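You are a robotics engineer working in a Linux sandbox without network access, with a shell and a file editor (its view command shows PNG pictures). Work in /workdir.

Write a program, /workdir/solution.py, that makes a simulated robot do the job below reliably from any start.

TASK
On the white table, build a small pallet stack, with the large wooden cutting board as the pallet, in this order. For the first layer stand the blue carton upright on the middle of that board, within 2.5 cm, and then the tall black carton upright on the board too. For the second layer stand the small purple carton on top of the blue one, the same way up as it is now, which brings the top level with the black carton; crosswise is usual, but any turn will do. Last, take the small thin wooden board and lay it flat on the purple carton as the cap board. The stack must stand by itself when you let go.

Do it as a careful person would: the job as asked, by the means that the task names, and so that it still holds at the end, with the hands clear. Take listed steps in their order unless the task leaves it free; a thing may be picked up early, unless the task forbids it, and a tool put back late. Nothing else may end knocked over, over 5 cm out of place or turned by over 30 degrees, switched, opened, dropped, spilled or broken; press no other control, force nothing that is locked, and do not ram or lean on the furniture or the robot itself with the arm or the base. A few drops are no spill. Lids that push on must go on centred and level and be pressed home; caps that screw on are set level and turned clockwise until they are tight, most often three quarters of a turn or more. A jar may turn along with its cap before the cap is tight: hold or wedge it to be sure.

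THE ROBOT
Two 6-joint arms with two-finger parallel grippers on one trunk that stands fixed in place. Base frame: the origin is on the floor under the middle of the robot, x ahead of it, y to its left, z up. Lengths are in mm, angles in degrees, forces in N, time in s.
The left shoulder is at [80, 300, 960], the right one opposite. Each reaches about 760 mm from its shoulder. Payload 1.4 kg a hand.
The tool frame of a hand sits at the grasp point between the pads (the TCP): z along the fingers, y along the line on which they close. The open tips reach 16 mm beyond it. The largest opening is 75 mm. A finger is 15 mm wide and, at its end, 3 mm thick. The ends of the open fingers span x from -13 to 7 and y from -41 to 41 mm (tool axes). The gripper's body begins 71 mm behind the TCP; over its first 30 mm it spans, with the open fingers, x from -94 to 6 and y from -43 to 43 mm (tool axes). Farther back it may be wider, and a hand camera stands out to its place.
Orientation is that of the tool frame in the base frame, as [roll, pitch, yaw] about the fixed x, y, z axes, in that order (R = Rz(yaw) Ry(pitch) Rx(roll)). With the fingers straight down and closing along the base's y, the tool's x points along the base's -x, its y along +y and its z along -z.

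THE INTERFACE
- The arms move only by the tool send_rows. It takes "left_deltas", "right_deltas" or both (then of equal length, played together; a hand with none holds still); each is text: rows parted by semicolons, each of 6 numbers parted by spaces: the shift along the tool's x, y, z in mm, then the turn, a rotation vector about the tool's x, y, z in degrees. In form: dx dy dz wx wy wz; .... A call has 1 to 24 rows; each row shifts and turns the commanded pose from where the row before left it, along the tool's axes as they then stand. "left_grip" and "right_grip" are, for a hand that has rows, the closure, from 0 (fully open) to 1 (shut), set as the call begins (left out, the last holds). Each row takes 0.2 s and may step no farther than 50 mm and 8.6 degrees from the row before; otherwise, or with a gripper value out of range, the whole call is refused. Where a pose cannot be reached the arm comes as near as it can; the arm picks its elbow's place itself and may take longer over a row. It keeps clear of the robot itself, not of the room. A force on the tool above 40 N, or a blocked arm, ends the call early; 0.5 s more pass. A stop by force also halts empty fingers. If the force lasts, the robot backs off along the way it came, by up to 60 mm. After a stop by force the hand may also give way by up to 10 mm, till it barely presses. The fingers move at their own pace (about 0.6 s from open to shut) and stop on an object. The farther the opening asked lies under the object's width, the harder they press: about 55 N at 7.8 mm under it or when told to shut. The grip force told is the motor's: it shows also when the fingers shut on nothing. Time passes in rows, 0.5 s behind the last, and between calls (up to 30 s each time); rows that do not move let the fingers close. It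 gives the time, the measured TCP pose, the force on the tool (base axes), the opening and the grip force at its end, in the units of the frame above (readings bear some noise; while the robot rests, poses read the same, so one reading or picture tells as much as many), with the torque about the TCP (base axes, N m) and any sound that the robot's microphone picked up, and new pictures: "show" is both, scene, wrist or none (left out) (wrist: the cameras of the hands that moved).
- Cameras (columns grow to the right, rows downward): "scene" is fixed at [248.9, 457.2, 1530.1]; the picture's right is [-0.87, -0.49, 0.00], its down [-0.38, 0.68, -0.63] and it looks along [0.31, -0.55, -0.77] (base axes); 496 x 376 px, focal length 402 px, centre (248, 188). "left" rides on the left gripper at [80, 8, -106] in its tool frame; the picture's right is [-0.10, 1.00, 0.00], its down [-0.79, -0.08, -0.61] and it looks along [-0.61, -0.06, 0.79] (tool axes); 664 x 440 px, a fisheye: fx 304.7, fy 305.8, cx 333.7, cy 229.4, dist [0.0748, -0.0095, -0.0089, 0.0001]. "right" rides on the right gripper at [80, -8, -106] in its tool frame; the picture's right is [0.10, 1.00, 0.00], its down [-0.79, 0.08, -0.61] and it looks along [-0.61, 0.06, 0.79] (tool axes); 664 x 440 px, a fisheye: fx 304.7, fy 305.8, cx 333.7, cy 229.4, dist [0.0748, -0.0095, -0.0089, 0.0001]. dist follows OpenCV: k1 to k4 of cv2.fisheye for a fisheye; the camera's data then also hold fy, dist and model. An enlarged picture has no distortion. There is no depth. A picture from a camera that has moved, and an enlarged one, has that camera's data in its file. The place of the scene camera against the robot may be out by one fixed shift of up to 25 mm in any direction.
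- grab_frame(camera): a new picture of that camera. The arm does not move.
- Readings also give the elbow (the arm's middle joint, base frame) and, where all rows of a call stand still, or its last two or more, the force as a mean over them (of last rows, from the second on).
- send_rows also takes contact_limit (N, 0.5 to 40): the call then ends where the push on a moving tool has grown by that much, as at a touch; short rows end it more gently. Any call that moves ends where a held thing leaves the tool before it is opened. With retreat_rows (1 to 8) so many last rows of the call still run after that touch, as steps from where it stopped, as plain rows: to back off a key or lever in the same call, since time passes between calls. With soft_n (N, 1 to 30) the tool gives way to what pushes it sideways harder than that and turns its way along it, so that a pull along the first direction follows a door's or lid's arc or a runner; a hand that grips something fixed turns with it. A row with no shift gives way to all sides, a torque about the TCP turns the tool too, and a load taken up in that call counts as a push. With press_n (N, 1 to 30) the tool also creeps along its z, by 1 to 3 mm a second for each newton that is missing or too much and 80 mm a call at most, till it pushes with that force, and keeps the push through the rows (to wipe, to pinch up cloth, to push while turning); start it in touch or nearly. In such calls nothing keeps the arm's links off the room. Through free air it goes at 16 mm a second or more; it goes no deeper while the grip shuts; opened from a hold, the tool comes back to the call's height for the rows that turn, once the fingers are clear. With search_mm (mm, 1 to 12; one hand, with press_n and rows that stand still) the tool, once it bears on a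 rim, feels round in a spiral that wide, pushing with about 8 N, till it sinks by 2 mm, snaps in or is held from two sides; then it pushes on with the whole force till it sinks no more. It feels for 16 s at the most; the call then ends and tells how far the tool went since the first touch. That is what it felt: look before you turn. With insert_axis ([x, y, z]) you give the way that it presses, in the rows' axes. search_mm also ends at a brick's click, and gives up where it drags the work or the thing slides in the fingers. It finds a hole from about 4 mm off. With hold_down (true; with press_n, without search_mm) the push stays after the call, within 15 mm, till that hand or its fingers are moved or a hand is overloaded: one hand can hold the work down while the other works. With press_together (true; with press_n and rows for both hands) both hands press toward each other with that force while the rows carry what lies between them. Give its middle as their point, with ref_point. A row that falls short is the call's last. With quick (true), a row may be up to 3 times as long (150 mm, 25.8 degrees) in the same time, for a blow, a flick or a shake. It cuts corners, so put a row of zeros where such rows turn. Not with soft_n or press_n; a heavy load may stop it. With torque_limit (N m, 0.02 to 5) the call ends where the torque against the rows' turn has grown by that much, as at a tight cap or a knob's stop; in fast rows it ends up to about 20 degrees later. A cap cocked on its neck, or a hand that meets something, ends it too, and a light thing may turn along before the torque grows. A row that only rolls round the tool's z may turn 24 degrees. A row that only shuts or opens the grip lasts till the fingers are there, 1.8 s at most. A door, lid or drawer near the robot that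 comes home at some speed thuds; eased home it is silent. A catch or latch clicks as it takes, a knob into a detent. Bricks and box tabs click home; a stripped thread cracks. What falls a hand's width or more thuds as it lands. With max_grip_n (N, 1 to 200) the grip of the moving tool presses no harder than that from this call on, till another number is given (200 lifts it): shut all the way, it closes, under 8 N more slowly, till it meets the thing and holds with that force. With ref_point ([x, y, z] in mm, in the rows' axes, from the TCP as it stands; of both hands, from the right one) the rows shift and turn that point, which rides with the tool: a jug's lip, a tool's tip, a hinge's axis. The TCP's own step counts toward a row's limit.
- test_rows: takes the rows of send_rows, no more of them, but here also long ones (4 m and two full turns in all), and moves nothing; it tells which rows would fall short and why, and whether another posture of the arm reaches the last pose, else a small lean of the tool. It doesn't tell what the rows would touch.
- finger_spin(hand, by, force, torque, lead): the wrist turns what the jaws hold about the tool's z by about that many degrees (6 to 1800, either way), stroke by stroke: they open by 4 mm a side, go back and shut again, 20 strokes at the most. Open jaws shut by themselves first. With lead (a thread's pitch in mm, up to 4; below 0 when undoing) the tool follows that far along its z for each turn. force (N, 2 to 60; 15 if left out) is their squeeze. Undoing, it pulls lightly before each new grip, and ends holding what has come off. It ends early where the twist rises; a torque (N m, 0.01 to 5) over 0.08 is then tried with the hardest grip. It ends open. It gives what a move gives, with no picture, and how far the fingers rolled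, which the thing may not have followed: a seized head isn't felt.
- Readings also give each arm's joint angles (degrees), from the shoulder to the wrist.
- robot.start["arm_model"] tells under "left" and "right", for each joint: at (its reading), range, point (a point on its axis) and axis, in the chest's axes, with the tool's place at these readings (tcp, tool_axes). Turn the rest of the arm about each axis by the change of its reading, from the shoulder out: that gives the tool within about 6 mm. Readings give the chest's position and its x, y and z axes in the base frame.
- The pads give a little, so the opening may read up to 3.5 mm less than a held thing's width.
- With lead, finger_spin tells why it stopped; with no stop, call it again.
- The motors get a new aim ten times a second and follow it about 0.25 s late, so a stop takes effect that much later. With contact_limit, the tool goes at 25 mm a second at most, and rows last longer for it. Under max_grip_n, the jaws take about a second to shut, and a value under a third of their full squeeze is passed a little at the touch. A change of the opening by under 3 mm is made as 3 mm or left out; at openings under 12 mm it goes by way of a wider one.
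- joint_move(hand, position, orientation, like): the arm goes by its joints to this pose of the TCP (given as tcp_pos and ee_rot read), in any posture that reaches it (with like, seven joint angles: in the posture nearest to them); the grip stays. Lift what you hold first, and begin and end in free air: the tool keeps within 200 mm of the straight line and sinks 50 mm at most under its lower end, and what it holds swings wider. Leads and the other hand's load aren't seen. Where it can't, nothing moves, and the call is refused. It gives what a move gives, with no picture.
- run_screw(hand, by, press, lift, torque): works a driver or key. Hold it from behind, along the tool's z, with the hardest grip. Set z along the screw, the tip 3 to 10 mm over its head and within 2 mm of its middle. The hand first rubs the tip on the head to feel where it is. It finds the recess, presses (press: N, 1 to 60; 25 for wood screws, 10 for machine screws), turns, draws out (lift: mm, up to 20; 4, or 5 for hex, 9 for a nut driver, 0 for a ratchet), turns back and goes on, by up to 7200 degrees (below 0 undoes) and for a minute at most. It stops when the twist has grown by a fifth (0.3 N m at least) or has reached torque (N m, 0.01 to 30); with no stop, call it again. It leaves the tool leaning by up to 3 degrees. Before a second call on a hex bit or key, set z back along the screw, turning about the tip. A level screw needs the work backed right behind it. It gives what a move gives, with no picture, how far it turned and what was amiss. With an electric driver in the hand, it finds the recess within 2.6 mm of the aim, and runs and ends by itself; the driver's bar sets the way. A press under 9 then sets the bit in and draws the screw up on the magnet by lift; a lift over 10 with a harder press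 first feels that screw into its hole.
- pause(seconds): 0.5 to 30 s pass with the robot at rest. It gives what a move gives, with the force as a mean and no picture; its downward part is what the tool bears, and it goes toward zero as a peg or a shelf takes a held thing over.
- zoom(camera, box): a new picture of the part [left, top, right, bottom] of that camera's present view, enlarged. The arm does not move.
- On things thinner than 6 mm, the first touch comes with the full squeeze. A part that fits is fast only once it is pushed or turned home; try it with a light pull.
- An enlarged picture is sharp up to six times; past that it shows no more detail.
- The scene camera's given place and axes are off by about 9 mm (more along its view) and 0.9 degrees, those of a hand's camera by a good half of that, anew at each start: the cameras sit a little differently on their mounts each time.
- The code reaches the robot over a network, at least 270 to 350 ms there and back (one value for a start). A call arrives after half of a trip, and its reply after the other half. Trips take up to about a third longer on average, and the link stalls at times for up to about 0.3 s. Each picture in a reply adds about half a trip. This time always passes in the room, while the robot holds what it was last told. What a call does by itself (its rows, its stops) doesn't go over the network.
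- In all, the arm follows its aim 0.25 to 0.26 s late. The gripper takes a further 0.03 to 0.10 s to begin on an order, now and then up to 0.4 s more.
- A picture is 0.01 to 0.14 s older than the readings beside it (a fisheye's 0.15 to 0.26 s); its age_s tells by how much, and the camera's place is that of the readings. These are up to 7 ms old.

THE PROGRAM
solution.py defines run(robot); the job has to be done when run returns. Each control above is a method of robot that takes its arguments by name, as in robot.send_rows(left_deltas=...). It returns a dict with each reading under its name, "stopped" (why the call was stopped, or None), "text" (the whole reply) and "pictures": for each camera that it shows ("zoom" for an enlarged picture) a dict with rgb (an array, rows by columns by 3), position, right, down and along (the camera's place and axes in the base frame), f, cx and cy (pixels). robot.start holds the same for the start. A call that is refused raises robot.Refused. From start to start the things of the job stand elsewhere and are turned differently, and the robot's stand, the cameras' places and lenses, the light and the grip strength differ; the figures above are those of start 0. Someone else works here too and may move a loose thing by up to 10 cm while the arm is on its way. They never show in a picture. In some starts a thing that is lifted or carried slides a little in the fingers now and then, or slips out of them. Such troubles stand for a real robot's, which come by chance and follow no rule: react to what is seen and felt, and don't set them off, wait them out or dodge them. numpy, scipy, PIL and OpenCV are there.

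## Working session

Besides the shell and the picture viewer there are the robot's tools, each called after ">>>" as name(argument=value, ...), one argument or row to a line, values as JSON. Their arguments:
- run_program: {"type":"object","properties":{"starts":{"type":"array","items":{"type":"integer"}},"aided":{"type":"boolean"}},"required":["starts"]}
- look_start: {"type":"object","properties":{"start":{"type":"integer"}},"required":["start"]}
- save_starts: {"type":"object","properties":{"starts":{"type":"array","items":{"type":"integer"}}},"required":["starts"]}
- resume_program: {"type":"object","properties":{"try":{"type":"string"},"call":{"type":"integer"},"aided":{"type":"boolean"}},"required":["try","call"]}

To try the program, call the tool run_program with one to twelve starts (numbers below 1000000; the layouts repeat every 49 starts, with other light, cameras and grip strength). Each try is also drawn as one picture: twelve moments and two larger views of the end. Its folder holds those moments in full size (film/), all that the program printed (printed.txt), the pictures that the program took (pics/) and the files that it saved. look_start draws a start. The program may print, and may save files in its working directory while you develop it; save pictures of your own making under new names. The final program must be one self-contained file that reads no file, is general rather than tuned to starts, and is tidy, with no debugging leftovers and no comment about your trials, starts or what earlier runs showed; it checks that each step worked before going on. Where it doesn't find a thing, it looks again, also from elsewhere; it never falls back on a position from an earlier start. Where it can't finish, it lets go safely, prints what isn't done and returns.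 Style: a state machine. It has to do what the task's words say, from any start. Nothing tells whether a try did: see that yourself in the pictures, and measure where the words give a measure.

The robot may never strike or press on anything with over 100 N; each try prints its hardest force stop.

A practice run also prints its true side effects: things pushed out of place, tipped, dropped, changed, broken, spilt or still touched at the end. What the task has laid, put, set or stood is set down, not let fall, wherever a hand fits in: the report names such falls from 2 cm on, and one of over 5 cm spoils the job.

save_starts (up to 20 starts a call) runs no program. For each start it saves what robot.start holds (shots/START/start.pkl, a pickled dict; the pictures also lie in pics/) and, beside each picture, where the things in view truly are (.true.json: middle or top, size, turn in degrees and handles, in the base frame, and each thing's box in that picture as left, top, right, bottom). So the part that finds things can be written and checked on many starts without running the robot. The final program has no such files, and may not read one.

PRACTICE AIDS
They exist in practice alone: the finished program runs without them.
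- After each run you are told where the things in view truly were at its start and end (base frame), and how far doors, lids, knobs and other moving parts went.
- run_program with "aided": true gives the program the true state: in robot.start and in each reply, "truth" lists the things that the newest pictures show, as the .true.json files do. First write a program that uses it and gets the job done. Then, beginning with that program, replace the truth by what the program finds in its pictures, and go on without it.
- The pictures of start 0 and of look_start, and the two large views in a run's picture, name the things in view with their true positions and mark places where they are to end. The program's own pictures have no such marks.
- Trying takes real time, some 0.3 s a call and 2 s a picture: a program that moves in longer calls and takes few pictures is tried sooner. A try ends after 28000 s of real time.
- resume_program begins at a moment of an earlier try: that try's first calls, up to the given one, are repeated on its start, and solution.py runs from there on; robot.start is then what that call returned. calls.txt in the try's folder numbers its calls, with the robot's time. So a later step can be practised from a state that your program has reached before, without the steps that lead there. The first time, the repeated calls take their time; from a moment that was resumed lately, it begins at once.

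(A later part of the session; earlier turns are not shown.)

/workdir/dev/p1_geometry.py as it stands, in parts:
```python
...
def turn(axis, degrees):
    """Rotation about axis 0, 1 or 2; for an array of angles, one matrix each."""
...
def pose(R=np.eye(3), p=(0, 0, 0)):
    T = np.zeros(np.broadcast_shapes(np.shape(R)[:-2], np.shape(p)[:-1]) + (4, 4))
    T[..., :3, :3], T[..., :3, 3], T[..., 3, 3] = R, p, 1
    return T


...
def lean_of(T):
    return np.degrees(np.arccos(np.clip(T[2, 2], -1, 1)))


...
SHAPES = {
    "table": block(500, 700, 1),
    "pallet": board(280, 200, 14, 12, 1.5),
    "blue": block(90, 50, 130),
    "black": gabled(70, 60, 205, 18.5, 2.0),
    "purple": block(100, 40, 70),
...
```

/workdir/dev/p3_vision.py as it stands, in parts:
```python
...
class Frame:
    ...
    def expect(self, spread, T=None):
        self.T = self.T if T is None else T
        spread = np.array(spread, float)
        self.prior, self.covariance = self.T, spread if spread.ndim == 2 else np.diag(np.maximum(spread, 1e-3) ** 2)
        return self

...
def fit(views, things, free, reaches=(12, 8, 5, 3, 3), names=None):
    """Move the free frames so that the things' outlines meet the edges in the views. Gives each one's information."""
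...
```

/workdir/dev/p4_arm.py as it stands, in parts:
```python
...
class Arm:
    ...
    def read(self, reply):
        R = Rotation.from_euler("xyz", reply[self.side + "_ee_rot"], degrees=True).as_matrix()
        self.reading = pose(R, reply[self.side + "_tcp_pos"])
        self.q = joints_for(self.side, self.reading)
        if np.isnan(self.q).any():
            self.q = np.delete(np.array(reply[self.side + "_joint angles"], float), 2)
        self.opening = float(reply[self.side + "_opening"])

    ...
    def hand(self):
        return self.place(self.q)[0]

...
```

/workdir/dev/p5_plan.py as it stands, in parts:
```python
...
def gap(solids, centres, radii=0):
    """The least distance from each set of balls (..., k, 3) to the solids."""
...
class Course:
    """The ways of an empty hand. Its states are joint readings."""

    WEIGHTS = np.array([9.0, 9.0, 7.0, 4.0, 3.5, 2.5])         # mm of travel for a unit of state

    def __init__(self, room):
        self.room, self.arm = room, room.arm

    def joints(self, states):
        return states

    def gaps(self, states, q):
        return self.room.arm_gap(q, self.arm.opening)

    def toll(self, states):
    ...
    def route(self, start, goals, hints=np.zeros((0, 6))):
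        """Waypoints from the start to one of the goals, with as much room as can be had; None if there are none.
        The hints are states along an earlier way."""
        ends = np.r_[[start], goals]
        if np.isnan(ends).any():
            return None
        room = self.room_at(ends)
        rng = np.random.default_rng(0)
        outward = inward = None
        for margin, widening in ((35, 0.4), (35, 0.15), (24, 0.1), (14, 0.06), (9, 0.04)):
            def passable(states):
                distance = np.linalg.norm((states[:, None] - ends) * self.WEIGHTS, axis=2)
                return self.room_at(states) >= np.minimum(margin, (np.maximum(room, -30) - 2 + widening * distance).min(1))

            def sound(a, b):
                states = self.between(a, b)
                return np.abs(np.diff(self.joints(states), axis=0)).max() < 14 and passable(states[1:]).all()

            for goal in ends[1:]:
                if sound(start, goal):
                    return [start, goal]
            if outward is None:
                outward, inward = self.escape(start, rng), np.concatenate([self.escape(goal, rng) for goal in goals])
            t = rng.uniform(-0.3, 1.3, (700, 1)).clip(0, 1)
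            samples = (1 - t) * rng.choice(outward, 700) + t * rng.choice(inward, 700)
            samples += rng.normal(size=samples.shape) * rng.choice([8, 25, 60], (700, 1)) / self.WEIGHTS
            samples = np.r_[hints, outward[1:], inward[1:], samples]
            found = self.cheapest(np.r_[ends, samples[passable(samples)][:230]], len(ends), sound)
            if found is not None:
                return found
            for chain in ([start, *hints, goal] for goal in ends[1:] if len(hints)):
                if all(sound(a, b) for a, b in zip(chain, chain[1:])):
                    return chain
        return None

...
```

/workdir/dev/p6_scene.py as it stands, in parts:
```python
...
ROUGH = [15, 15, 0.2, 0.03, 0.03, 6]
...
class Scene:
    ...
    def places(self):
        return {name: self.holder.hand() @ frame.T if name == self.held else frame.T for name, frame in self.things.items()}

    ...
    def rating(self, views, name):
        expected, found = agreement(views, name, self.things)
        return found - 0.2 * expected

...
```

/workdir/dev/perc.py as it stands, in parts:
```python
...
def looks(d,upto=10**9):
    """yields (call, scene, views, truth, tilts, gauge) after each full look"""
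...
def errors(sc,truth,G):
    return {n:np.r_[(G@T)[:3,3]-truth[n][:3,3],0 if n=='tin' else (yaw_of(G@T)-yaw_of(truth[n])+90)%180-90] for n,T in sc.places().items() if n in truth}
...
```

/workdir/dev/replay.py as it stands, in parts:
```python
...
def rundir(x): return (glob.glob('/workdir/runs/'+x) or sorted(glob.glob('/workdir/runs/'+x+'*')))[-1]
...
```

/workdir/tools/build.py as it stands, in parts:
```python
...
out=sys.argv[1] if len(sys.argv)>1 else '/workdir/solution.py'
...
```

```bash
cd /workdir && cat dev/p6*.py
```

```text
from p5_plan import *  #DEV


# ---------------------------------------------------------------- where the things are

AT_REST = [1.5, 1.5, 0.2, 0.03, 0.03, 1.0]          # spreads of a frame's twist: shift, then turn
UNTOUCHED = [0.2, 0.2, 0.2, 0.03, 0.03, 1.0]
ROUGH = [15, 15, 0.2, 0.03, 0.03, 6]
IN_HAND = [3, 1.2, 3, 1.5, 4, 1.5]
WORK_ZONE = grid((300, 930), (-480, 360), (760, 900))
# The turns under which the black carton looks much the same.
STANDING_LIKE, LYING_LIKE = turn(2, (0, 90, -20, 20)), turn(0, (0, 0, 180, 180)) @ turn(2, (0, 90, 0, 90))
TABLE_GUESS = pose(p=(*WORK_ZONE.mean(0)[:2], TABLE_TOP - SHAPES["table"].half[2]))


def enough(expected, found):
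    return found > 0.42 * expected


def squared(name, T):
    """The nearest pose, in the tool frame, in which a thing lies flat and in the middle between the pads."""
    across = T[:3, 2 if name == "cap" else 1]
    T = nudged(T, np.r_[0, 0, 0, np.degrees(np.cross(across, [0, np.sign(across[1]), 0]))])
    return shifted(T, [0, -T[1, 3], 0])


def search_starts(views, name, floors, near, reach, fallen):
    """Poses from which to search for a thing: on these floors, within reach of a place, and where its colour shows."""
    rests = [np.eye(3)] + ([turn(0, 90), turn(1, 90)] if fallen and name in CARTONS else [])
    poses = []
    for floor, T in floors:
        counts = np.ceil(SHAPES[floor].half[:2] / 50 - 0.01) + 2 * (floor == "table")
        cells = carry(T, grid(*[100 * (np.arange(n) - (n - 1) / 2) for n in counts], [SHAPES[floor].half[2]]))
        for cell in cells[np.linalg.norm(cells[:, :2] - near[:2], axis=1) < reach + 70]:
            for R in rests:
                middle = cell + np.abs(R[2]) @ SHAPES[name].half * UP
                if shows(views, name, middle, 50):
                    poses += [pose(turn(2, yaw) @ R, middle) for yaw in range(0, 1 if name == "tin" else 180, 15)]
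    return poses


class Shot:
    """A hand camera's picture, and how the robot stood for it."""

    def __init__(self, arm, picture, arms):
        self.arm, self.q = arm, arm.q
        self.postures = [(a, a.q, a.opening) for a in arms.values()]
        self.hand = arm.expected_frame()
        self.view = View(picture, Frame(arm.mount, self.hand))


def hide_robot(view, postures, own=None):
    """Mark in a view where the arms and hands are."""
    solids, centres, radii = [], [], []
    for arm, q, opening in postures:
        T, points = arm.place(q)
        solids += [(solid, view.camera.parent.T if arm is own else T) for solid in hand_solids(opening)]
        (links, link_radii), (hand, hand_radii) = arm_balls(points), hand_balls(opening)
        if arm is not own:
            centres += [links, carry(T, hand[-8:])]
            radii += [link_radii, hand_radii[-8:]]
    return view.mask_robot(solids, (np.concatenate(centres), np.concatenate(radii)))


class Scene:
    """The things on the table and in the hand, as the cameras show them."""

    def __init__(self, body):
        self.body, self.arms = body, body.arms
        self.held, self.holder, self.first_grasp = None, None, None
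        self.fixed = None
        self.forget()

    def forget(self):
        self.things, self.lost, self.vague = {}, set(), set()

    def places(self):
        return {name: self.holder.hand() @ frame.T if name == self.held else frame.T for name, frame in self.things.items()}

    def take(self, name, arm, grasp):
        self.held, self.holder, self.first_grasp = name, arm, grasp
        self.things[name] = Frame(squared(name, inverse(grasp)))

    def grasp(self):
        return inverse(self.things[self.held].T)

    def release(self):
        if self.held:
            name, T = self.held, self.places()[self.held]
            self.held, self.holder = None, None
            self.put(name, T)

    def put(self, name, T):
        """Take a thing to rest near T, flat on its nearest face."""
        T = levelled(T, T[:3, 3])
        if name != "table":
            places = self.places()
            bearer = bearer_of(name, T, places)
            T[2, 3] = top_of(bearer, places[bearer]) + np.abs(T[2, :3]) @ SHAPES[name].half
        self.things[name] = Frame(T).expect(ROUGH)

    def shoot(self, *arms):
        reply = self.body.send(**{arm.side + "_deltas": STILL for arm in arms}, show="wrist")
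        return [Shot(arm, reply["pictures"][arm.side], self.arms) for arm in arms]

    def overview(self):
        """The fixed camera's view of the table, enlarged."""
        picture = self.body.robot.start["pictures"]["scene"]
        whole = View(picture, Frame(camera_pose(picture)))
        uv = whole.project(WORK_ZONE)
        box = np.r_[np.maximum(uv.min(0), 0), np.minimum(uv.max(0), whole.size)]
        picture = self.body.robot.zoom(camera="scene", box=[int(v) for v in box])["pictures"]["zoom"]
        view = View(picture, Frame(camera_pose(picture)).expect([12, 12, 12, 0.9, 0.9, 0.9]))
        self.fixed = self.fixed or (view.camera, view.tint())
        view.camera, tint = self.fixed
        return hide_robot(view.balance(tint), [(arm, arm.q, arm.opening) for arm in self.arms.values()])

    def find(self, views, name, near=np.zeros(2), reach=np.inf, moved=False, bearers=None):
        """Search for a thing within reach of a place. True if it was found in a new pose. One that has fallen over
        is taken to lie with its top away from that place."""
        floors = [(n, self.things[n].T) for n in bearers or BEARERS[name] if n in self.things and n != self.held]
        T = search(views, name, self.things, search_starts(views, name, floors, near, reach, moved))
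        if T is not None and lean_of(T) > 45 and T[:2, 2] @ (T[:2, 3] - near) < 0:
            T = T @ pose(turn(0, 180))
        return T is not None and self.adopt(views, name, [T], 2.3 if moved else 1)

    def find_table(self, views):
        T = search(views, "table", self.things, list(shifted(TABLE_GUESS, grid(*[(-100, 0, 100)] * 2, [0]))))
        return T is not None and self.adopt(views, "table", [T])

    def find_cap(self, views):
        """The cap board hides the tin that bears it, so it is sought first, at the tin's height."""
        floor = shifted(self.things["table"].T, 2 * SHAPES["tin"].half[2] * UP)
        T = search(views, "cap", self.things, search_starts(views, "cap", [("table", floor)], np.zeros(2), np.inf, False))
        if T is not None:
            self.put("tin", T)
            self.adopt(views, "cap", [T])

    def adopt(self, views, name, poses, doubt=1):
        """Fit a thing from each of these poses, and keep the best if its edges agree clearly better than the known pose's."""
        known = self.things.get(name)
        best = (3 * doubt + (max(self.rating(views, name), 0) * (1 + 0.15 * doubt) if known else 0), known)
        if name == "black":
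            poses = [T @ pose(R) for T in poses for R in (LYING_LIKE if lean_of(T) > 45 else STANDING_LIKE)]
        for T in poses:
            self.put(name, T)
            fit(views, self.things, [self.things[name]], (9, 6, 4, 3), [name])
            if not self.doubtful(views, name, 0.33):
                best = max(best, (self.rating(views, name), self.things[name]), key=lambda option: option[0])
        self.things[name] = best[1]
        if best[1] is None:
            del self.things[name]
        return best[1] is not known

    def rating(self, views, name):
        expected, found = agreement(views, name, self.things)
        return found - 0.2 * expected

    def survey(self, overview, shots):
        """Find all things and the errors of the arms, from the fixed camera's view and from shots of the open hands."""
        for arm in self.arms.values():
            own = [shot for shot in shots if shot.arm is arm]
            arm.tint = np.median([shot.view.tint() for shot in own], 0)
            arm.mount = calibrate_mount([shot.view.balance(arm.tint) for shot in own], arm.side, arm.mount)
            for shot in own:
                shot.view.camera = Frame(arm.mount, shot.hand)
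                hide_robot(shot.view, shot.postures, arm)
        self.things = {"table": Frame(TABLE_GUESS)}
        for name in ("pallet", "blue", "black", "purple"):
            self.find([overview], name, bearers=["table"])
        self.find_cap([overview])
        on_table = {name: frame for name, frame in self.things.items() if name != "table"}
        if len(on_table) < 3:
            return False
        for shot in shots:
            realign(shot.view, on_table, shot.hand, 9)
            fit([shot.view], on_table, [shot.hand])
        self.find_table([overview] + [shot.view for shot in shots if self.aligned(shot.view)])
        views = [overview] + [shot.view for shot in shots]
        cameras = [overview.camera] + [shot.hand for shot in shots]
        fit(views, self.things, cameras + list(self.things.values()), (8, 5, 4))
        if "cap" not in self.things or not enough(*agreement(views, "cap", self.things)):
            self.find_cap(views[1::2])
        for name in BEARERS:
            if name not in self.things or not enough(*agreement(views, name, self.things)):
                self.find(views[1::2], name)
        if "black" in self.things:
            self.adopt(views, "black", [self.things["black"].T])
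        for shot in shots:
            if not self.aligned(shot.view):
                shot.hand.T = shot.hand.prior
                realign(shot.view, self.things, shot.hand, 9)
        information = self.fit_all(views, cameras)
        good = [shot for shot in shots if self.aligned(shot.view)]
        self.lost = {name for name in BEARERS if name not in self.things}
        DEBUG("survey", self, shots, views)  #DEV
        fewest = min(sum(shot.arm is arm for shot in good) for arm in self.arms.values())
        if self.lost or fewest < 2 or self.doubtful(views, "table", 0.3):
            return False
        for shot in good:
            shot.arm.learn(shot.q, shot.hand, information[shot.hand])
        return True

    def fit_all(self, views, cameras):
        """Fit the cameras and all things together. The black carton is nearly square, and cameras that were fitted
        to one turn of it favour that turn, so both turns get a fit of their own."""
        frames, black = cameras + list(self.things.values()), self.things.get("black")
        start, results = [frame.T for frame in frames], []
        for angle in (0, 90) if black else (0,):
            for frame, T in zip(frames, start):
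                frame.T = T
            if black:
                black.expect(ROUGH, black.T @ pose(turn(2, angle)))
            information = fit(views, self.things, frames)
            results.append((sum(self.rating(views, name) for name in self.things), information, [frame.T for frame in frames]))
        _, information, poses = max(results, key=lambda result: result[0])
        for frame, T in zip(frames, poses):
            frame.T = T
        return information

    def aligned(self, view):
        return enough(*np.sum([agreement([view], name, self.things) for name in self.things if name != "table"], 0))

    def possible(self, T):
        """Whether the held thing can lie so in the tool frame: between the fingers, no higher than it was taken, and
        not in what is below it."""
        name, places, grasp = self.held, self.places(), inverse(T)
        bearer = bearer_of(name, places[name], places)
        height = carry(self.things[name].parent.T @ T, SHAPES[name].corners)[..., 2].min(-1) - top_of(bearer, places[bearer])
        return (purchase(name, grasp) > -6) & (grasp[..., 2, 3] > self.first_grasp[2, 3] - 7) & (height > -12)

    def find_in_hand(self, views):
        """Search the slides and swings that a thing can make between the fingers, and keep what fits best."""
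        frame, hand = self.things[self.held], self.things[self.held].parent.T
        known = squared(self.held, frame.T)
        slides = grid(np.arange(-63, 64, 3.5), [0], np.arange(-63, 64, 3.5))
        found = []
        for angle in (0, -4, 4, -8, 8, -13, 13, -19, 19, -26, 26, -34, 34, -43, 43):
            T = pose(turn(1, angle)) @ known
            shifts = slides[self.possible(shifted(T, slides))]
            if len(shifts):
                scores = scan(views, self.held, self.things, hand @ T, shifts @ hand[:3, :3].T, 3)
                found.append((scores.max(), shifted(T, shifts[scores.argmax()])))
        ratings, poses = [], []
        for T in [known] + [T for _, T in sorted(found, key=lambda f: -f[0])[:3]]:
            fit(views, self.things, [frame.expect(IN_HAND, T)], (8, 5, 3), [self.held])
            ratings.append(self.rating(views, self.held) + (-999 * ~self.possible(frame.T) if poses else 2))
            poses.append(frame.T)
        T = poses[np.argmax(ratings)]
        frame.expect(IN_HAND, squared(self.held, self.slid(views, T, known) if self.held == "black" else T))

    def slid(self, views, start, known):
        """The tall carton's ends are often hidden from its own camera. Slide it along itself to where they fit best."""
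        frame, as_before = self.things[self.held], (inverse(start) @ known)[2, 3]
        shares = np.array([0.25 if view.camera.parent is frame.parent else 0.4 for view in views])
        best = (-np.inf, start)
        for slide in np.r_[-as_before, -64:65:2]:
            frame.T = T = start @ pose(p=(0, 0, as_before + slide))
            if slide == 0 or self.possible(T):
                expected, found = np.transpose([agreement([view], self.held, self.things, frame.world()[:3, 2]) for view in views])
                gaps = np.sum(self.filling(views, self.held, grid((-0.8, 0.8), (-0.3, 0.3), (-0.9, 0.5, 0.6, 0.7, 0.8, 0.9))) < 0.2)
                rating = found.sum() - shares @ expected - 0.5 * gaps - 2 * (slide != 0) - abs(slide) / 30
                best = max(best, (rating, T), key=lambda option: option[0])
        return best[1]

    def doubtful(self, views, name, share):
        expected, found = agreement(views, name, self.things)
        return expected > 15 and found < share * expected

    def plain(self, views, name):
        expected, found = agreement(views, name, self.things)
        return expected > 15 and enough(expected, found)

    def filling(self, views, name, shares):
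        """How well a thing's colour shows at points within it, given as shares of its half sizes, wherever they are in sight."""
        X = carry(self.things[name].world(), shares * SHAPES[name].half)
        fits = []
        for view in views:
            uv = view.project(X)
            uv = uv[view.clear(name, X, uv, self.things)]
            fits.append(np.maximum(pick(view.colours[COLOUR[name]], uv), pick(view.colours["dark"], uv)))
        return np.concatenate(fits)

    def absent(self, views, name):
        """Whether other colours show where a thing should be."""
        fits = self.filling(views, name, grid(*[(-0.6, 0, 0.6)] * 3))
        return len(fits) > 8 and fits.mean() < 0.5

    def insist_on(self, name):
        """Count a thing as lost unless the last look has shown it clearly."""
        self.lost |= self.vague & {name}

    def look(self, thorough=False):
        """Bring all poses up to date from the three cameras. What doesn't show in its place is sought nearby, or all over."""
        shots = self.shoot(*self.arms.values())
        views = [hide_robot(shot.view.balance(shot.arm.tint), shot.postures, shot.arm) for shot in shots] + [self.overview()]
        for name, frame in self.things.items():
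            frame.expect(UNTOUCHED if name == "tin" else AT_REST)
        if self.held:
            self.things[self.held].parent = next(shot.hand for shot in shots if shot.arm is self.holder)
            self.find_in_hand(views)
        loose = [name for name in self.things if name != "table"]

        def adjust():
            free = [shot.hand for shot in shots] + [self.things[name] for name in loose]
            for frame in free:
                frame.T = frame.prior
            return fit(views, self.things, free)

        information = adjust()
        for name in (name for name in loose if name != self.held):
            T = self.things[name].T
            astray = name in self.lost or self.doubtful(views, name, 0.3 if name == "tin" else 0.55)
            if (astray and self.find(views, name, T[:2, 3], np.inf if thorough else 130, moved=True)
                    or name == "black" and lean_of(T) > 45 and self.adopt(views, name, [T], 0.4)):
                self.things[name].expect(AT_REST)
                information = adjust()
        self.vague = {name for name in loose if self.doubtful(views, name, 0.33)}
        self.lost = {name for name in loose if name not in ("tin", self.held) and
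                     (name in self.vague and self.absent(views, name) or name in self.lost and not self.plain(views, name))}
        for shot in shots:
            shot.arm.learn(shot.q, shot.hand, information[shot.hand])
        DEBUG("look", self, shots, views)  #DEV


DEBUG = lambda *a: None  #DEV
```

```bash
cd /workdir && cat tools/plan.py; cat /tmp/d35.py /tmp/d35b.py; cat dev/perc.py
```

```text
import sys,time;sys.path.insert(0,'/workdir/dev')
from data import truth_all,start
from p7_job import *
def desc(m,P,pl):
    T=P[m.name]@m.grasp;z=T[:3,2];a=pl.berth(m,P[m.name],P);b=pl.berth(m,m.target,P)
    if m.name=='cap': x='h%d d%d/%d'%(np.degrees(np.arctan2(z[1],z[0])),round(np.degrees(-a[1][2,2])),round(np.degrees(-b[1][2,2])))
    else: x='t%d b%d d%d'%(round(np.degrees(np.arcsin(-m.grasp[2,0]))),abs(m.grasp[0,3]),SHAPES[m.name].half[2]-m.grasp[2,3])
    return '%s%s %s %.1f/%.1f %s'%(('*' if m.hover else '~') if m.serves else '',m.name[:3],m.side[0],a[0],b[0],x)
class Fake:
    Refused=KeyError
    def __init__(s,d): s.start=d
def shove(name,P,rng):
    for _ in range(200):
        a=rng.uniform(0,360);T=nudged(P[name],np.r_[rng.uniform(50,100)*turn(2,a)[:,0],0,0,rng.uniform(-15,15)])
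        others=[(SHAPES[n],U) for n,U in P.items() if n not in(name,'table')]
        if within('table',P['table'],name,T,10) and gap(others,carry(T,SKINS[name])[None])[0]>15: return T
    return P[name]
def play(s,who=None,seed=0):
    job=Job(Fake(start(s)));P=truth_all(s);out=[];t0=time.process_time();rng=np.random.default_rng(seed)
    for a in job.arms.values(): a.q=a.joints(watch_pose(a.side))
    for it in range(16):
        job.scene.things={n:Frame(T) for n,T in P.items()}
        if who and next((n for n in STEPS if job.fault(n)),None)==who:
            P={**P,who:shove(who,P,rng)};out.append('SHOVE %s %s %.0f'%(who,P[who][:2,3].round(),yaw_of(P[who])));who=None;continue
        st=job.choose()
        if st.__name__!='fetch':
            if job.quitting or not job.dead_ends or not any(job.fault(n) for n in STEPS): break
            out.append('DEAD');job.dead_ends=3;continue
        job.dead_ends=0
        m=job.move;out.append(desc(m,P,job.planner)+(' L%d'%len(job.way) if m.hover else ''));job.served.append(m.serves)
        q=job.arm.joints(job.berth(m.target)[2]);P={**P,m.name:m.target};job.arm.opening=OPENING[m.name]
        if Course(job.planner.room(m.side,P)).route(q,[job.arm.q]) is None: out[-1]+=' NOHOME'
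    print(s,'%.0fs'%(time.process_time()-t0),' | '.join(out),'FAIL' if any(job.fault(n) for n in STEPS) else '',flush=True)
    return job,P
if __name__=='__main__':
    for a in sys.argv[1:]:
        a=a.split(':');play(int(a[0]),*a[1:2],*map(int,a[2:]))
import sys,pickle;sys.path.insert(0,'/workdir/tools')
from plan import *
np.set_printoptions(precision=1,suppress=True,linewidth=200)
job=Job(Fake(start(35)));P=truth_all(35)
for a in job.arms.values(): a.q=a.joints(watch_pose(a.side))
f=Job.feasible
def spy(s):
    t=time.process_time();places=s.scene.places();m=s.move
    w=s.find_way(s.lifted(places[m.name]));r=f(s) if w else False
    print('    try',desc(m,places,s.planner),'cost %.1f'%m.cost,'at',m.grasp[:3,3],'->',m.target[:3,3],'%.0f'%yaw_of(m.target),'way',w,'ok',r,'%.0fs'%(time.process_time()-t),flush=True);return r
Job.feasible=spy
print({n:(T[:3,3],round(yaw_of(T))) for n,T in P.items()})
for it in range(4):
    job.scene.things={n:Frame(T) for n,T in P.items()}
    pickle.dump(P,open('/tmp/P35_%d.pkl'%it,'wb'))
    st=job.choose();m=job.move;job.served.append(m.serves);print(it,st.__name__,desc(m,P,job.planner),flush=True)
    P={**P,m.name:m.target};job.arm.opening=OPENING[m.name]
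import sys,pickle;sys.path.insert(0,'/workdir/tools')
from plan import *
np.set_printoptions(precision=1,suppress=True,linewidth=200)
job=Job(Fake(start(35)))
for a in job.arms.values(): a.q=a.joints(watch_pose(a.side))
for it in (1,2):
  P=pickle.load(open('/tmp/P35_%d.pkl'%it,'rb'))
  job.scene.things={n:Frame(T) for n,T in P.items()}
  job.move=m=job.planner.direct('blue',P)[0];print(desc(m,P,job.planner),P['blue'][:3,3],yaw_of(P['blue']))
  c=LoadedCourse(job.planner.room(m.side,P),'blue',m.grasp)
  a,b=c.state(job.lifted(P['blue'])),c.state(job.lifted(m.target));print(a,b,c.room_at(np.array([a,b])))
  print('straight',c.room_at(c.between(a,b)))
  for z in (0,60,120,170,200,230):
    S=c.between(a,b)+[0,0,z,0,0,0];print(z,c.room_at(S).min(),joint_room(c.joints(S)).min())
  rng=np.random.default_rng(0)
  e=c.escape(a,rng);print(np.c_[e,c.room_at(e)][::3]);e=c.escape(b,rng);print(np.c_[e,c.room_at(e)][::3])
  for yaw in (-20,10,40):
    print('yaw',yaw)
    for x in range(700,250,-40):
      S=np.array([(x,y,860,yaw,0,0) for y in range(220,-221,-30)],float);print(x,' '.join('%4d'%max(r,-99) for r in c.room_at(S)))
"""Replay only the perception of a recorded run."""
from replay import *
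from data import truth_of,tilts_of
import time
np.set_printoptions(precision=1,suppress=True,linewidth=200)
class Feed:
    def __init__(s,log): s.log=log;s.i=0;s.start=unpack(log[0][2])
    def send_rows(s,**k): r=unpack(s.log[s.i][2]);s.i+=1;return {**r,'stopped':None}
    def zoom(s,**k):
        assert s.log[s.i][0]=='zoom';r=unpack(s.log[s.i][2]);s.i+=1;return r
def looks(d,upto=10**9):
    """yields (call, scene, views, truth, tilts, gauge) after each full look"""
    got={}
    p6_scene.DEBUG=lambda kind,sc,shots,views: got.update(views=views,shots=shots)
    sc,ov,shots=survey_data(d);log=sc.body.robot.log;ok=sc.survey(ov,shots)
    first=next(i for i,(n,k,r) in enumerate(log) if 'left_grip' in k or 'right_grip' in k)
    truth={};tilts={}
    for n,k,r in log[:first]:
        if r.get('truth'): truth.update(truth_of(r['truth']))
    if not truth:
        from data import truth_all
        truth=truth_all(int(d.split('start')[-1]));truth.pop('table');aided=False
    else: aided=True
    P=sc.places();G=harness.gauge(P,truth,[n for n in truth if n in P])
    yield 0,sc,got['views'],dict(truth),tilts,G
    feed=sc.body.robot=Feed(log);i=first
    while i<min(len(log),upto+1):
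        n,k,r=log[i]
        if r.get('truth'): truth.update(truth_of(r['truth']));tilts.update(tilts_of(r['truth']))
        if n=='send_rows':
            for a in sc.arms.values(): a.read(r)
            for s,a in sc.arms.items():
                g=k.get(s+'_grip')
                if g==1 and a.opening>4 and not sc.held:
                    P=sc.places();name=min(STEPS,key=lambda m:gap([(SHAPES[m],P[m])],a.hand()[None,None,:3,3])[0])
                    gr=inverse(P[name])@a.hand()
                    if name=='cap':
                        y=UP*np.sign(gr[2,1]);z=unit(gr[:3,2]*[1,1,0]);gr=pose(np.c_[np.cross(y,z),y,z],gr[:3,3]*[1,1,0])
                    sc.take(name,a,gr)
                elif g is not None and g<1 and sc.holder is a: sc.release()
            if k.get('show')=='wrist' and i+1<len(log) and log[i+1][0]=='zoom':
                feed.i=i;sc.look();yield i,sc,got['views'],dict(truth) if aided else {},tilts,G
        i+=1
def errors(sc,truth,G):
    return {n:np.r_[(G@T)[:3,3]-truth[n][:3,3],0 if n=='tin' else (yaw_of(G@T)-yaw_of(truth[n])+90)%180-90] for n,T in sc.places().items() if n in truth}
if __name__=='__main__':
    v='-v' in sys.argv
    for a in [a for a in sys.argv[1:] if a!='-v']:
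        d=rundir(a);E={};t0=time.process_time();k=0
        for i,sc,views,truth,tilts,G in looks(d):
            line=[];k+=1
            for n,e in errors(sc,truth,G).items():
                ex,f=agreement(views,n,sc.things)
                E.setdefault(n,[]).append((np.linalg.norm(e[:3]),abs(e[3]),f/ex if ex>15 else np.nan,i))
                if np.linalg.norm(e[:3])>6 or abs(e[3])>3.5 or (ex>15 and f<.45*ex): line.append('%s %s(%.0f,%.0f,%.0f,%.0f)'%(n.upper() if n==sc.held else n,'+'.join(harness.ratio([w],n,sc.things) for w in views),*e))
            if v and (line or sc.lost): print('  [%d]'%i,*line,sc.lost or '')
        print(d.split('/')[-1],'%d looks %.0fs'%(k,time.process_time()-t0),' '.join('%s %.0f@%d/%.0fd/%.2f'%(n[:3],np.max(np.array(e)[:,0]),e[np.argmax(np.array(e)[:,0])][3],np.max(np.array(e)[:,1]),np.nanmin(np.array(e)[:,2])) for n,e in E.items()),flush=True)
```

```bash
cd /workdir && python3 - <<'E'
import re
p='dev/p5_plan.py';s=open(p).read()
s=s.replace("""        for margin, widening in ((35, 0.4), (35, 0.15), (24, 0.1), (14, 0.06), (9, 0.04)):
""","""        for margin, widening, sweep in self.ATTEMPTS:
""")
s=s.replace("""            samples += rng.normal(size=samples.shape) * rng.choice([8, 25, 60], (700, 1)) / self.WEIGHTS
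""","""            samples += rng.normal(size=samples.shape) * rng.choice([8, 25, 60], (700, 1)) / self.WEIGHTS
            if sweep:
                samples[:, :2] += rng.normal(size=(700, 2)) * sweep / self.WEIGHTS[:2]
""")
s=s.replace("""    WEIGHTS = np.array([9.0, 9.0, 7.0, 4.0, 3.5, 2.5])         # mm of travel for a unit of state
""","""    WEIGHTS = np.array([9.0, 9.0, 7.0, 4.0, 3.5, 2.5])         # mm of travel for a unit of state
    # The clearance asked for, how fast it has to grow from that at the ends, and how far to the sides a way is sought.
    ATTEMPTS = ((35, 0.4, 0), (35, 0.15, 0), (24, 0.1, 0), (14, 0.06, 0), (14, 0.06, 110), (9, 0.04, 0))
""")
open(p,'w').write(s)
E
timeout 550 python3 tools/plan.py 35
```

```text
35 82s *bla l 0.9/0.9 t60 b0 d54 L12 | blu r 2.9/2.5 t80 b10 d26 L58 | bla l 0.9/0.9 t60 b0 d54 L24 | pur r 1.0/1.7 t50 b10 d29 L47 | cap r 1.9/1.5 h-30 d5/0 L38 
```

```bash
cd /workdir && ls runs/*/log.pkl | awk -F/ '{print $2}' | cut -c1-3 | uniq -c; df -h /workdir | tail -1; cat dev/p3*.py | sed -n 150,337p
```

```text
      1 004
      5 005
      1 007
      1 008
      1 009
      1 010
      4 011
     10 012
      6 013
     12 014
     12 015
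     12 018
      2 022
      2 026
     12 028
      4 031
/dev/vda        252G   26G   56G  32% /
        eye = self.eye()
        distance = np.linalg.norm(X - eye, axis=-1)
        ok = self.inside(uv) & (pick(self.robot_depth, uv.round()) > (1e4 if name == "black" else distance))
        for n, frame in things.items():
            if n not in (name, "table") and ok.any():
                T = frame.world()
                entry = SHAPES[n].entry(carry(inverse(T), eye[None])[0], (X[ok] - eye) @ T[:3, :3])
                ok[ok] = entry > (1e3 if COLOUR[n] == COLOUR[name] else 0.99)
        return ok

    def outline(self, name, T, spacing):
        """Points on the outline of a thing at pose T, about spacing pixels apart, and the way outward at each."""
        P, D = LOOKS[name].outline(carry(inverse(T), self.eye()[None])[0], spacing / self.focal[0])
        X = carry(T, P)
        return X, unit(np.cross(D @ T[:3, :3].T, X - self.eye()))


# ---------------------------------------------------------------- fitting shapes to pictures

def find_edges(view, name, things, reach):
    """Along a thing's expected outline: the points, their pixel normals, how far off its edge lies, and how surely."""
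    X, out = view.outline(name, things[name].world(), 10 if name == "table" else 5)
    uv = view.project(X)
    normal = unit(view.project(X + 0.1 * out) - uv)
    slack = min(reach, 3) * out * np.linalg.norm(X - view.eye(), axis=1, keepdims=True) / view.focal[0]
    ok = view.clear(name, X + slack, view.project(X + slack), things) & view.clear(name, X - slack, view.project(X - slack), things)
    X, uv, normal = X[ok], uv[ok], normal[ok]
    if not len(X):
        return X, normal, np.zeros(0), np.zeros(0)
    steps = np.arange(-reach - 4, reach + 5.0)
    lines = (uv[:, None, None] + steps[:, None, None] * normal[:, None, None]
             + np.array([-1.5, 0, 1.5])[:, None] * (normal @ [[0, 1], [-1, 0]])[:, None, None])
    n = 2 * reach + 1

    def beside(colour, way):
        member = pick(view.colours[colour], lines).mean(2)
        return sum(member[:, 4 + way * k:4 + way * k + n] for k in (2, 3, 4)) / 3

    colour = pick(view.rgb, lines).mean(2)
    slope = np.linalg.norm(colour[:, 2:] - colour[:, :-2], axis=2)
    sharp = np.maximum(slope[:, 3:-3] - 0.5 * (slope[:, 1:-5] + slope[:, 5:-1]), 0)         # the rims of shadows are soft
    likely = np.clip((beside(COLOUR[name], -1) - beside(COLOUR[name], 1) - 0.2) / 0.3, 0, 1)
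    if name in CARTONS:
        likely = np.maximum(likely, 0.6 * beside("dark", -1) * (1 - (name != "black") * beside(COLOUR[name], 1)))
    if name == "black":                                                                      # near wood it takes on its hue
        inner, outer = beside("light", -1), beside("light", 1)
        likely = np.maximum(likely, 0.8 * above(-inner, 1.1, 0.1) * above(outer - inner, 0.3, 0.06))
    weight = likely * np.clip((sharp - 2) / 7, 0, 1) * view.inside(lines[:, 4:-4, 1])
    best = (weight * sharp ** 0.5 * np.exp(-0.5 * (steps[4:-4] / reach) ** 2)).argmax(1)
    rows = np.arange(len(X))
    a, b, c = (slope[rows, best + 3 + k] for k in (-1, 0, 1))
    return X, normal, steps[best + 4] + np.clip(0.5 * (a - c) / np.minimum(a - 2 * b + c, -1e-3), -0.7, 0.7), weight[rows, best]


def pixel_gradient(view, X, normal):
    """How far each point moves along its pixel normal for a millimetre along each base axis."""
    return np.einsum("nkp,np->nk", view.project(X[:, None] + 0.1 * np.eye(3)) - view.project(X)[:, None], normal) / 0.1


def fit(views, things, free, reaches=(12, 8, 5, 3, 3), names=None):
    """Move the free frames so that the things' outlines meet the edges in the views. Gives each one's information."""
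    column = {frame: 6 * i for i, frame in enumerate(free)}
    stiffness = block_diag(*[np.linalg.inv(f.covariance) for f in free])
    for reach in reaches:
        blocks, offsets, weights = [np.zeros((0, len(stiffness)))], [np.zeros(0)], [np.zeros(0)]
        for view in views:
            for name in names or things:
                X, normal, offset, weight = find_edges(view, name, things, reach)
                gradient = pixel_gradient(view, X, normal)
                J = np.zeros((len(X), len(stiffness)))
                for frames, sign in ((things[name].lineage(), 1), (view.camera.lineage(), -1)):
                    for frame in frames:
                        if frame in column:
                            J[:, column[frame]:column[frame] + 6] += sign * np.einsum("nk,nkj->nj", gradient, frame.motion(X))
                blocks.append(J)
                offsets.append(offset)
                weights.append(weight * (0.4 if name == "table" else 1))
        J, offset, weight = np.concatenate(blocks), np.concatenate(offsets), np.concatenate(weights)
        pull = stiffness @ np.concatenate([twist_between(f.T, f.prior) for f in free])
        step = np.zeros(len(stiffness))
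        for scale in (0.8, 0.5, 0.35, 0.3):
            w = weight / (1 + ((offset - J @ step) / (scale * reach)) ** 2) ** 2 / (0.4 * reach) ** 2
            H = J.T @ (J * w[:, None]) + stiffness
            step = np.linalg.solve(H, J.T @ (w * offset) + pull)
        for frame, i in column.items():
            frame.T = nudged(frame.T, step[i:i + 6])
    return {frame: H[i:i + 6, i:i + 6] for frame, i in column.items()}


def agreement(views, name, things, across=None):
    """How many outline points of a thing should show in the views, and at how many an edge is really there.
    With across, only the edges count that lie across this direction."""
    expected = found = 0
    for view in views:
        X, normal, offset, weight = find_edges(view, name, things, 4)
        counted = np.ones(len(X), bool) if across is None else np.abs(unit(pixel_gradient(view, X, normal)) @ across) > 0.3
        expected, found = expected + counted.sum(), found + weight[counted & (np.abs(offset) < 1.8)].sum()
    return expected, found


# ---------------------------------------------------------------- coarse search

def probes(view, name, T, spacing, width):
    """Points on a thing's outline, with the step (width mm, or 3 pixels at least) to just outside it."""
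    distance = np.linalg.norm(T[:3, 3] - view.eye())
    X, out = view.outline(name, T, spacing * view.focal[0] / distance)
    depth = np.linalg.norm(X - view.eye(), axis=1, keepdims=True)
    return X, out * np.maximum(width, 3 * depth / view.focal[0])


def evidence(view, name, inner, outer, valid):
    """For pairs of pixel places: up to 1 where the thing's colour ends between them, below 0 where it is missing."""
    member = view.colours[COLOUR[name]]
    within, beyond = pick(member, inner), pick(member, outer)
    return (within * (1 - beyond) - 0.6 * (1 - within)) * (valid & view.inside(inner) & view.inside(outer))


def scan(views, name, things, T, shifts, width):
    """The evidence for a thing at pose T under each of the shifts."""
    total = np.zeros(len(shifts))
    for view in views:
        X, out = probes(view, name, T, 14, width)
        if len(X):
            X = X + shifts[:, None]
            inner = view.project(X - out)
            valid = view.clear(name, X - out, inner, things)
            total += evidence(view, name, inner, view.project(X + out), valid).sum(1)
    return total


def shows(views, name, centre, radius):
    """Whether any view has the thing's colour near this place."""
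    X = centre + grid(*[np.linspace(-radius, radius, 7)] * 2, [-20, 0, 20])
    return any((pick(v.colours[COLOUR[name]], v.project(X)) * v.inside(v.project(X)) > 0.5).sum() >= 2 for v in views)


def search(views, name, things, starts):
    """The pose with the best evidence for a thing within 50 mm of any of these; None if there is hardly any."""
    coarse = grid(*[np.arange(-43.75, 50, 12.5)] * 2, [0])
    found = []
    for T in starts:
        scores = scan(views, name, {}, T, coarse, 9)
        found.append((scores.max(), shifted(T, coarse[scores.argmax()])))
    fine = grid(*[np.arange(-12, 13, 4)] * 2, [0])
    best = (3, None)
    for _, T in sorted(found, key=lambda f: -f[0])[:10]:
        for angle in (0, -7, 7):
            turned = nudged(T, np.array([0, 0, 0, 0, 0, angle]))
            scores = scan(views, name, things, turned, fine, 5)
            best = max(best, (scores.max(), shifted(turned, fine[scores.argmax()])), key=lambda f: f[0])
    return best[1]


def realign(view, things, frame, degrees):
    """Turn the frame that carries the view's camera, by up to so many degrees, till the things match the picture."""
    centre, limit = np.zeros(3), degrees
    for width in (10, 5):
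        turns = centre + grid(*[np.linspace(-limit, limit, 9)] * 3)
        R = Rotation.from_rotvec(turns, degrees=True).as_matrix()
        pivot = frame.world()[:3, 3]
        cameras = inverse(pose(R, pivot - R @ pivot) @ view.camera.world())
        total = -2.0 * np.sum(turns ** 2, 1) / degrees ** 2
        for name, thing in things.items():
            X, out = probes(view, name, thing.world(), 40 if name == "table" else 14, width)
            keep = view.inside(view.project(X), -40)
            if keep.any() and frame not in thing.lineage():
                X, out = X[keep], out[keep]
                inner, outer = view.pixels(carry(cameras, X - out)), view.pixels(carry(cameras, X + out))
                valid = view.clear(name, X, view.project(X), things) & (pick(view.robot_depth, inner.round()) > 1e4)
                total += evidence(view, name, inner, outer, valid).sum(1)
        centre, limit = turns[total.argmax()], limit / 3
    frame.T = nudged(frame.T, np.r_[0, 0, 0, centre])


def calibrate_mount(views, side, mount):
    """Where a hand's camera really sits, from how its open fingers show in these views."""
    jaws = {side: Frame(np.eye(4))}
    camera = Frame(mount).expect([5, 4, 5, 0.3, 0.3, 0.3])
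    shifts = grid(*[np.arange(-13.5, 14, 1.5)] * 3)
    total = -0.02 * np.sum(shifts ** 2, 1)
    for view in views:
        view.camera = camera
        X, out = view.outline(side, np.eye(4), 5)
        X = X - shifts[:, None]
        total += evidence(view, side, view.project(X - 1.5 * out), view.project(X + 1.5 * out), True).sum(1)
    camera.T = shifted(camera.T, shifts[total.argmax()])
    fit(views, jaws, [camera], (8, 5, 4, 3))
    return camera.T
```

```bash
cd /workdir && cat > /tmp/flip.py <<'E'
import sys;sys.path.insert(0,'/workdir/dev')
from perc import *
import p6_scene
def total(sc,views): return sum(sc.rating(views,n) for n in sc.things if n!='table')
for a in sys.argv[1:]:
    d=rundir(a);out=[]
    try:
      for i,sc,views,truth,tilts,G in looks(d):
        if i==0 or sc.held or lean_of(sc.things['black'].T)>5: continue
        P=sc.places()
        dist=min(gap([(SHAPES['black'],P['black'])],a_.hand()[None,None,:3,3])[0] for a_ in sc.arms.values())
        if not 5<dist<70: continue
        hands=[v.camera.parent for v in views[:2]]
        frames=hands+[f for n,f in sc.things.items() if n!='table']
        keep=[(f,f.T,f.prior,f.covariance) for f in frames]
        r0=total(sc,views);b=sc.things['black']
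        b.expect(ROUGH,b.T@pose(turn(2,90)));fit(views,sc.things,frames);r1=total(sc,views)
        b.expect(ROUGH,b.T@pose(turn(2,90)));fit(views,sc.things,frames);r2=total(sc,views)
        for f,T,p,c in keep: f.T,f.prior,f.covariance=T,p,c
        ok='' if 'black' not in truth or abs(errors(sc,truth,G)['black'][3])<20 else ' WRONG'
        out.append('[%d d%.0f] %.0f/%.0f%s'%(i,dist,r0-r1,r2-r1,ok))
    except Exception as e: out.append(repr(e))
    print(d.split('/')[-1],*out,flush=True)
E
(python3 /tmp/flip.py $(ls -d runs/028_* | sed 's#runs/##' | head -6) > /tmp/flipA.txt 2>&1 &
python3 /tmp/flip.py $(ls -d runs/028_* | sed 's#runs/##' | tail -6) > /tmp/flipB.txt 2>&1 & 
sleep 540; cat /tmp/flipA.txt /tmp/flipB.txt)
```

```text
028_start4908 [51 d43] 60/59 [102 d43] 36/36 [105 d62] 68/68 [108 d58] 75/75 [111 d56] 23/23 [114 d59] 26/25 [117 d65] 28/28 [196 d61] 20/19 [199 d64] 45/45 [204 d44] 61/61 [248 d47] 43/25
028_start5894 [97 d53] 67/65 [101 d45] 74/74 [135 d50] 73/75
028_start5899 [146 d49] 63/63 [150 d47] 55/56 [199 d41] 48/30
```

```bash
cd /workdir && mkdir -p /tmp/devsnap && cp dev/*.py /tmp/devsnap/ && ls /tmp/*.py | head -50; grep -n "fit_all" -r /tmp/*.py tools dev/*.py | head; cat tools/surv.py | head -40; cat dev/replay.py
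```

```text
/tmp/built.py
/tmp/c1.py
/tmp/c2.py
/tmp/c6865.py
/tmp/calls.py
/tmp/d35.py
/tmp/d35b.py
/tmp/e.py
/tmp/e1.py
/tmp/e2.py
/tmp/e3.py
/tmp/e4.py
/tmp/e5.py
/tmp/e6.py
/tmp/e7.py
/tmp/f1.py
/tmp/f2.py
/tmp/f3.py
/tmp/f4.py
/tmp/flip.py
/tmp/h.py
/tmp/h2.py
/tmp/lay.py
/tmp/lift.py
/tmp/lying.py
/tmp/ov.py
/tmp/pics.py
/tmp/plan.py
/tmp/rt.py
/tmp/sag.py
/tmp/sagfit.py
/tmp/sheet.py
/tmp/sheet2.py
/tmp/slides.py
/tmp/sub.py
/tmp/surv.py
/tmp/t.py
/tmp/t1.py
/tmp/t10.py
/tmp/t11.py
/tmp/t12.py
/tmp/t13.py
/tmp/t14.py
/tmp/t15.py
/tmp/t16.py
/tmp/t17.py
/tmp/t18.py
/tmp/t19.py
/tmp/t2.py
/tmp/t20.py
dev/p6_scene.py:193:        information = self.fit_all(views, cameras)
dev/p6_scene.py:204:    def fit_all(self, views, cameras):
import sys;sys.path.insert(0,'/workdir/dev')
from replay import *
from data import truth_all
import time
p6_scene.DEBUG=lambda *a:None
for d in sys.argv[1:]:
    t0=time.process_time();sc,ov,shots=survey_data(d)
    ok=sc.survey(ov,shots);tr=truth_all(int(d.split('start')[-1].strip('/')));P=sc.places()
    G=harness.gauge(P,tr,list(P));V=[ov]+[s.view for s in shots];out=[]
    for n in P:
        T=G@P[n];e,f=agreement(V,n,sc.things);out.append('%s %.1f/%.0f(%.2f)'%(n[:3],np.linalg.norm(T[:3,3]-tr[n][:3,3]),0 if n=='tin' else abs((yaw_of(T)-yaw_of(tr[n])+90)%180-90),f/max(e,1)))
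    r=[np.divide(*np.sum([agreement([v],n,sc.things) for n in sc.things if n!='table'],0)[::-1]) for v in V]
    print(d.split('/')[-1],ok,'%.0fs'%(time.process_time()-t0),' '.join(out),'minview %.2f(%d)'%(min(r),np.argmin(r)),flush=True)
"""Replay a recorded run offline."""
import pickle,glob,sys
import harness,p6_scene,p7_job
from p7_job import *
from viz import overlay,classes
from mont import mont
def unpack(r):
    r=dict(r);r['pictures']={k:{**p,'rgb':cv2.imdecode(p['rgb'],1)} for k,p in r.get('pictures',{}).items()};return r
class End(Exception): pass
class Replay:
    class Refused(Exception): pass
    def __init__(s,d):
        s.log=pickle.load(open(d+'/log.pkl','rb'));s.start=unpack(s.log[0][2]);s.i=0
    def __getattr__(s,n):
        def g(**k):
            s.i+=1
            if s.i>=len(s.log) or s.log[s.i][0]!=n or s.log[s.i][1].get('show')!=k.get('show'): raise End(s.i)
            return unpack(s.log[s.i][2])
        return g
def rundir(x): return (glob.glob('/workdir/runs/'+x) or sorted(glob.glob('/workdir/runs/'+x+'*')))[-1]
def survey_data(d):
    """Scene with the survey's inputs, without planning."""
    R=Replay(d);body=Body(R);sc=Scene(body);shots=[];ov=None
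    for i,(n,k,r) in enumerate(R.log[1:],1):
        if n=='zoom':
            if ov is not None: break
            R.i=i-1;ov=sc.overview();continue
        if 'left_grip' in k or 'right_grip' in k: break
        if 'left_tcp_pos' not in r: continue
        for a in body.arms.values(): a.read(r)
        if k.get('show'):
            if ov is not None and R.log[i+1][0]=='zoom': break
            r=unpack(r);shots+=[Shot(body.arms[s],r['pictures'][s],body.arms) for s in SIDES if s in r['pictures']]
    return sc,ov,shots
```

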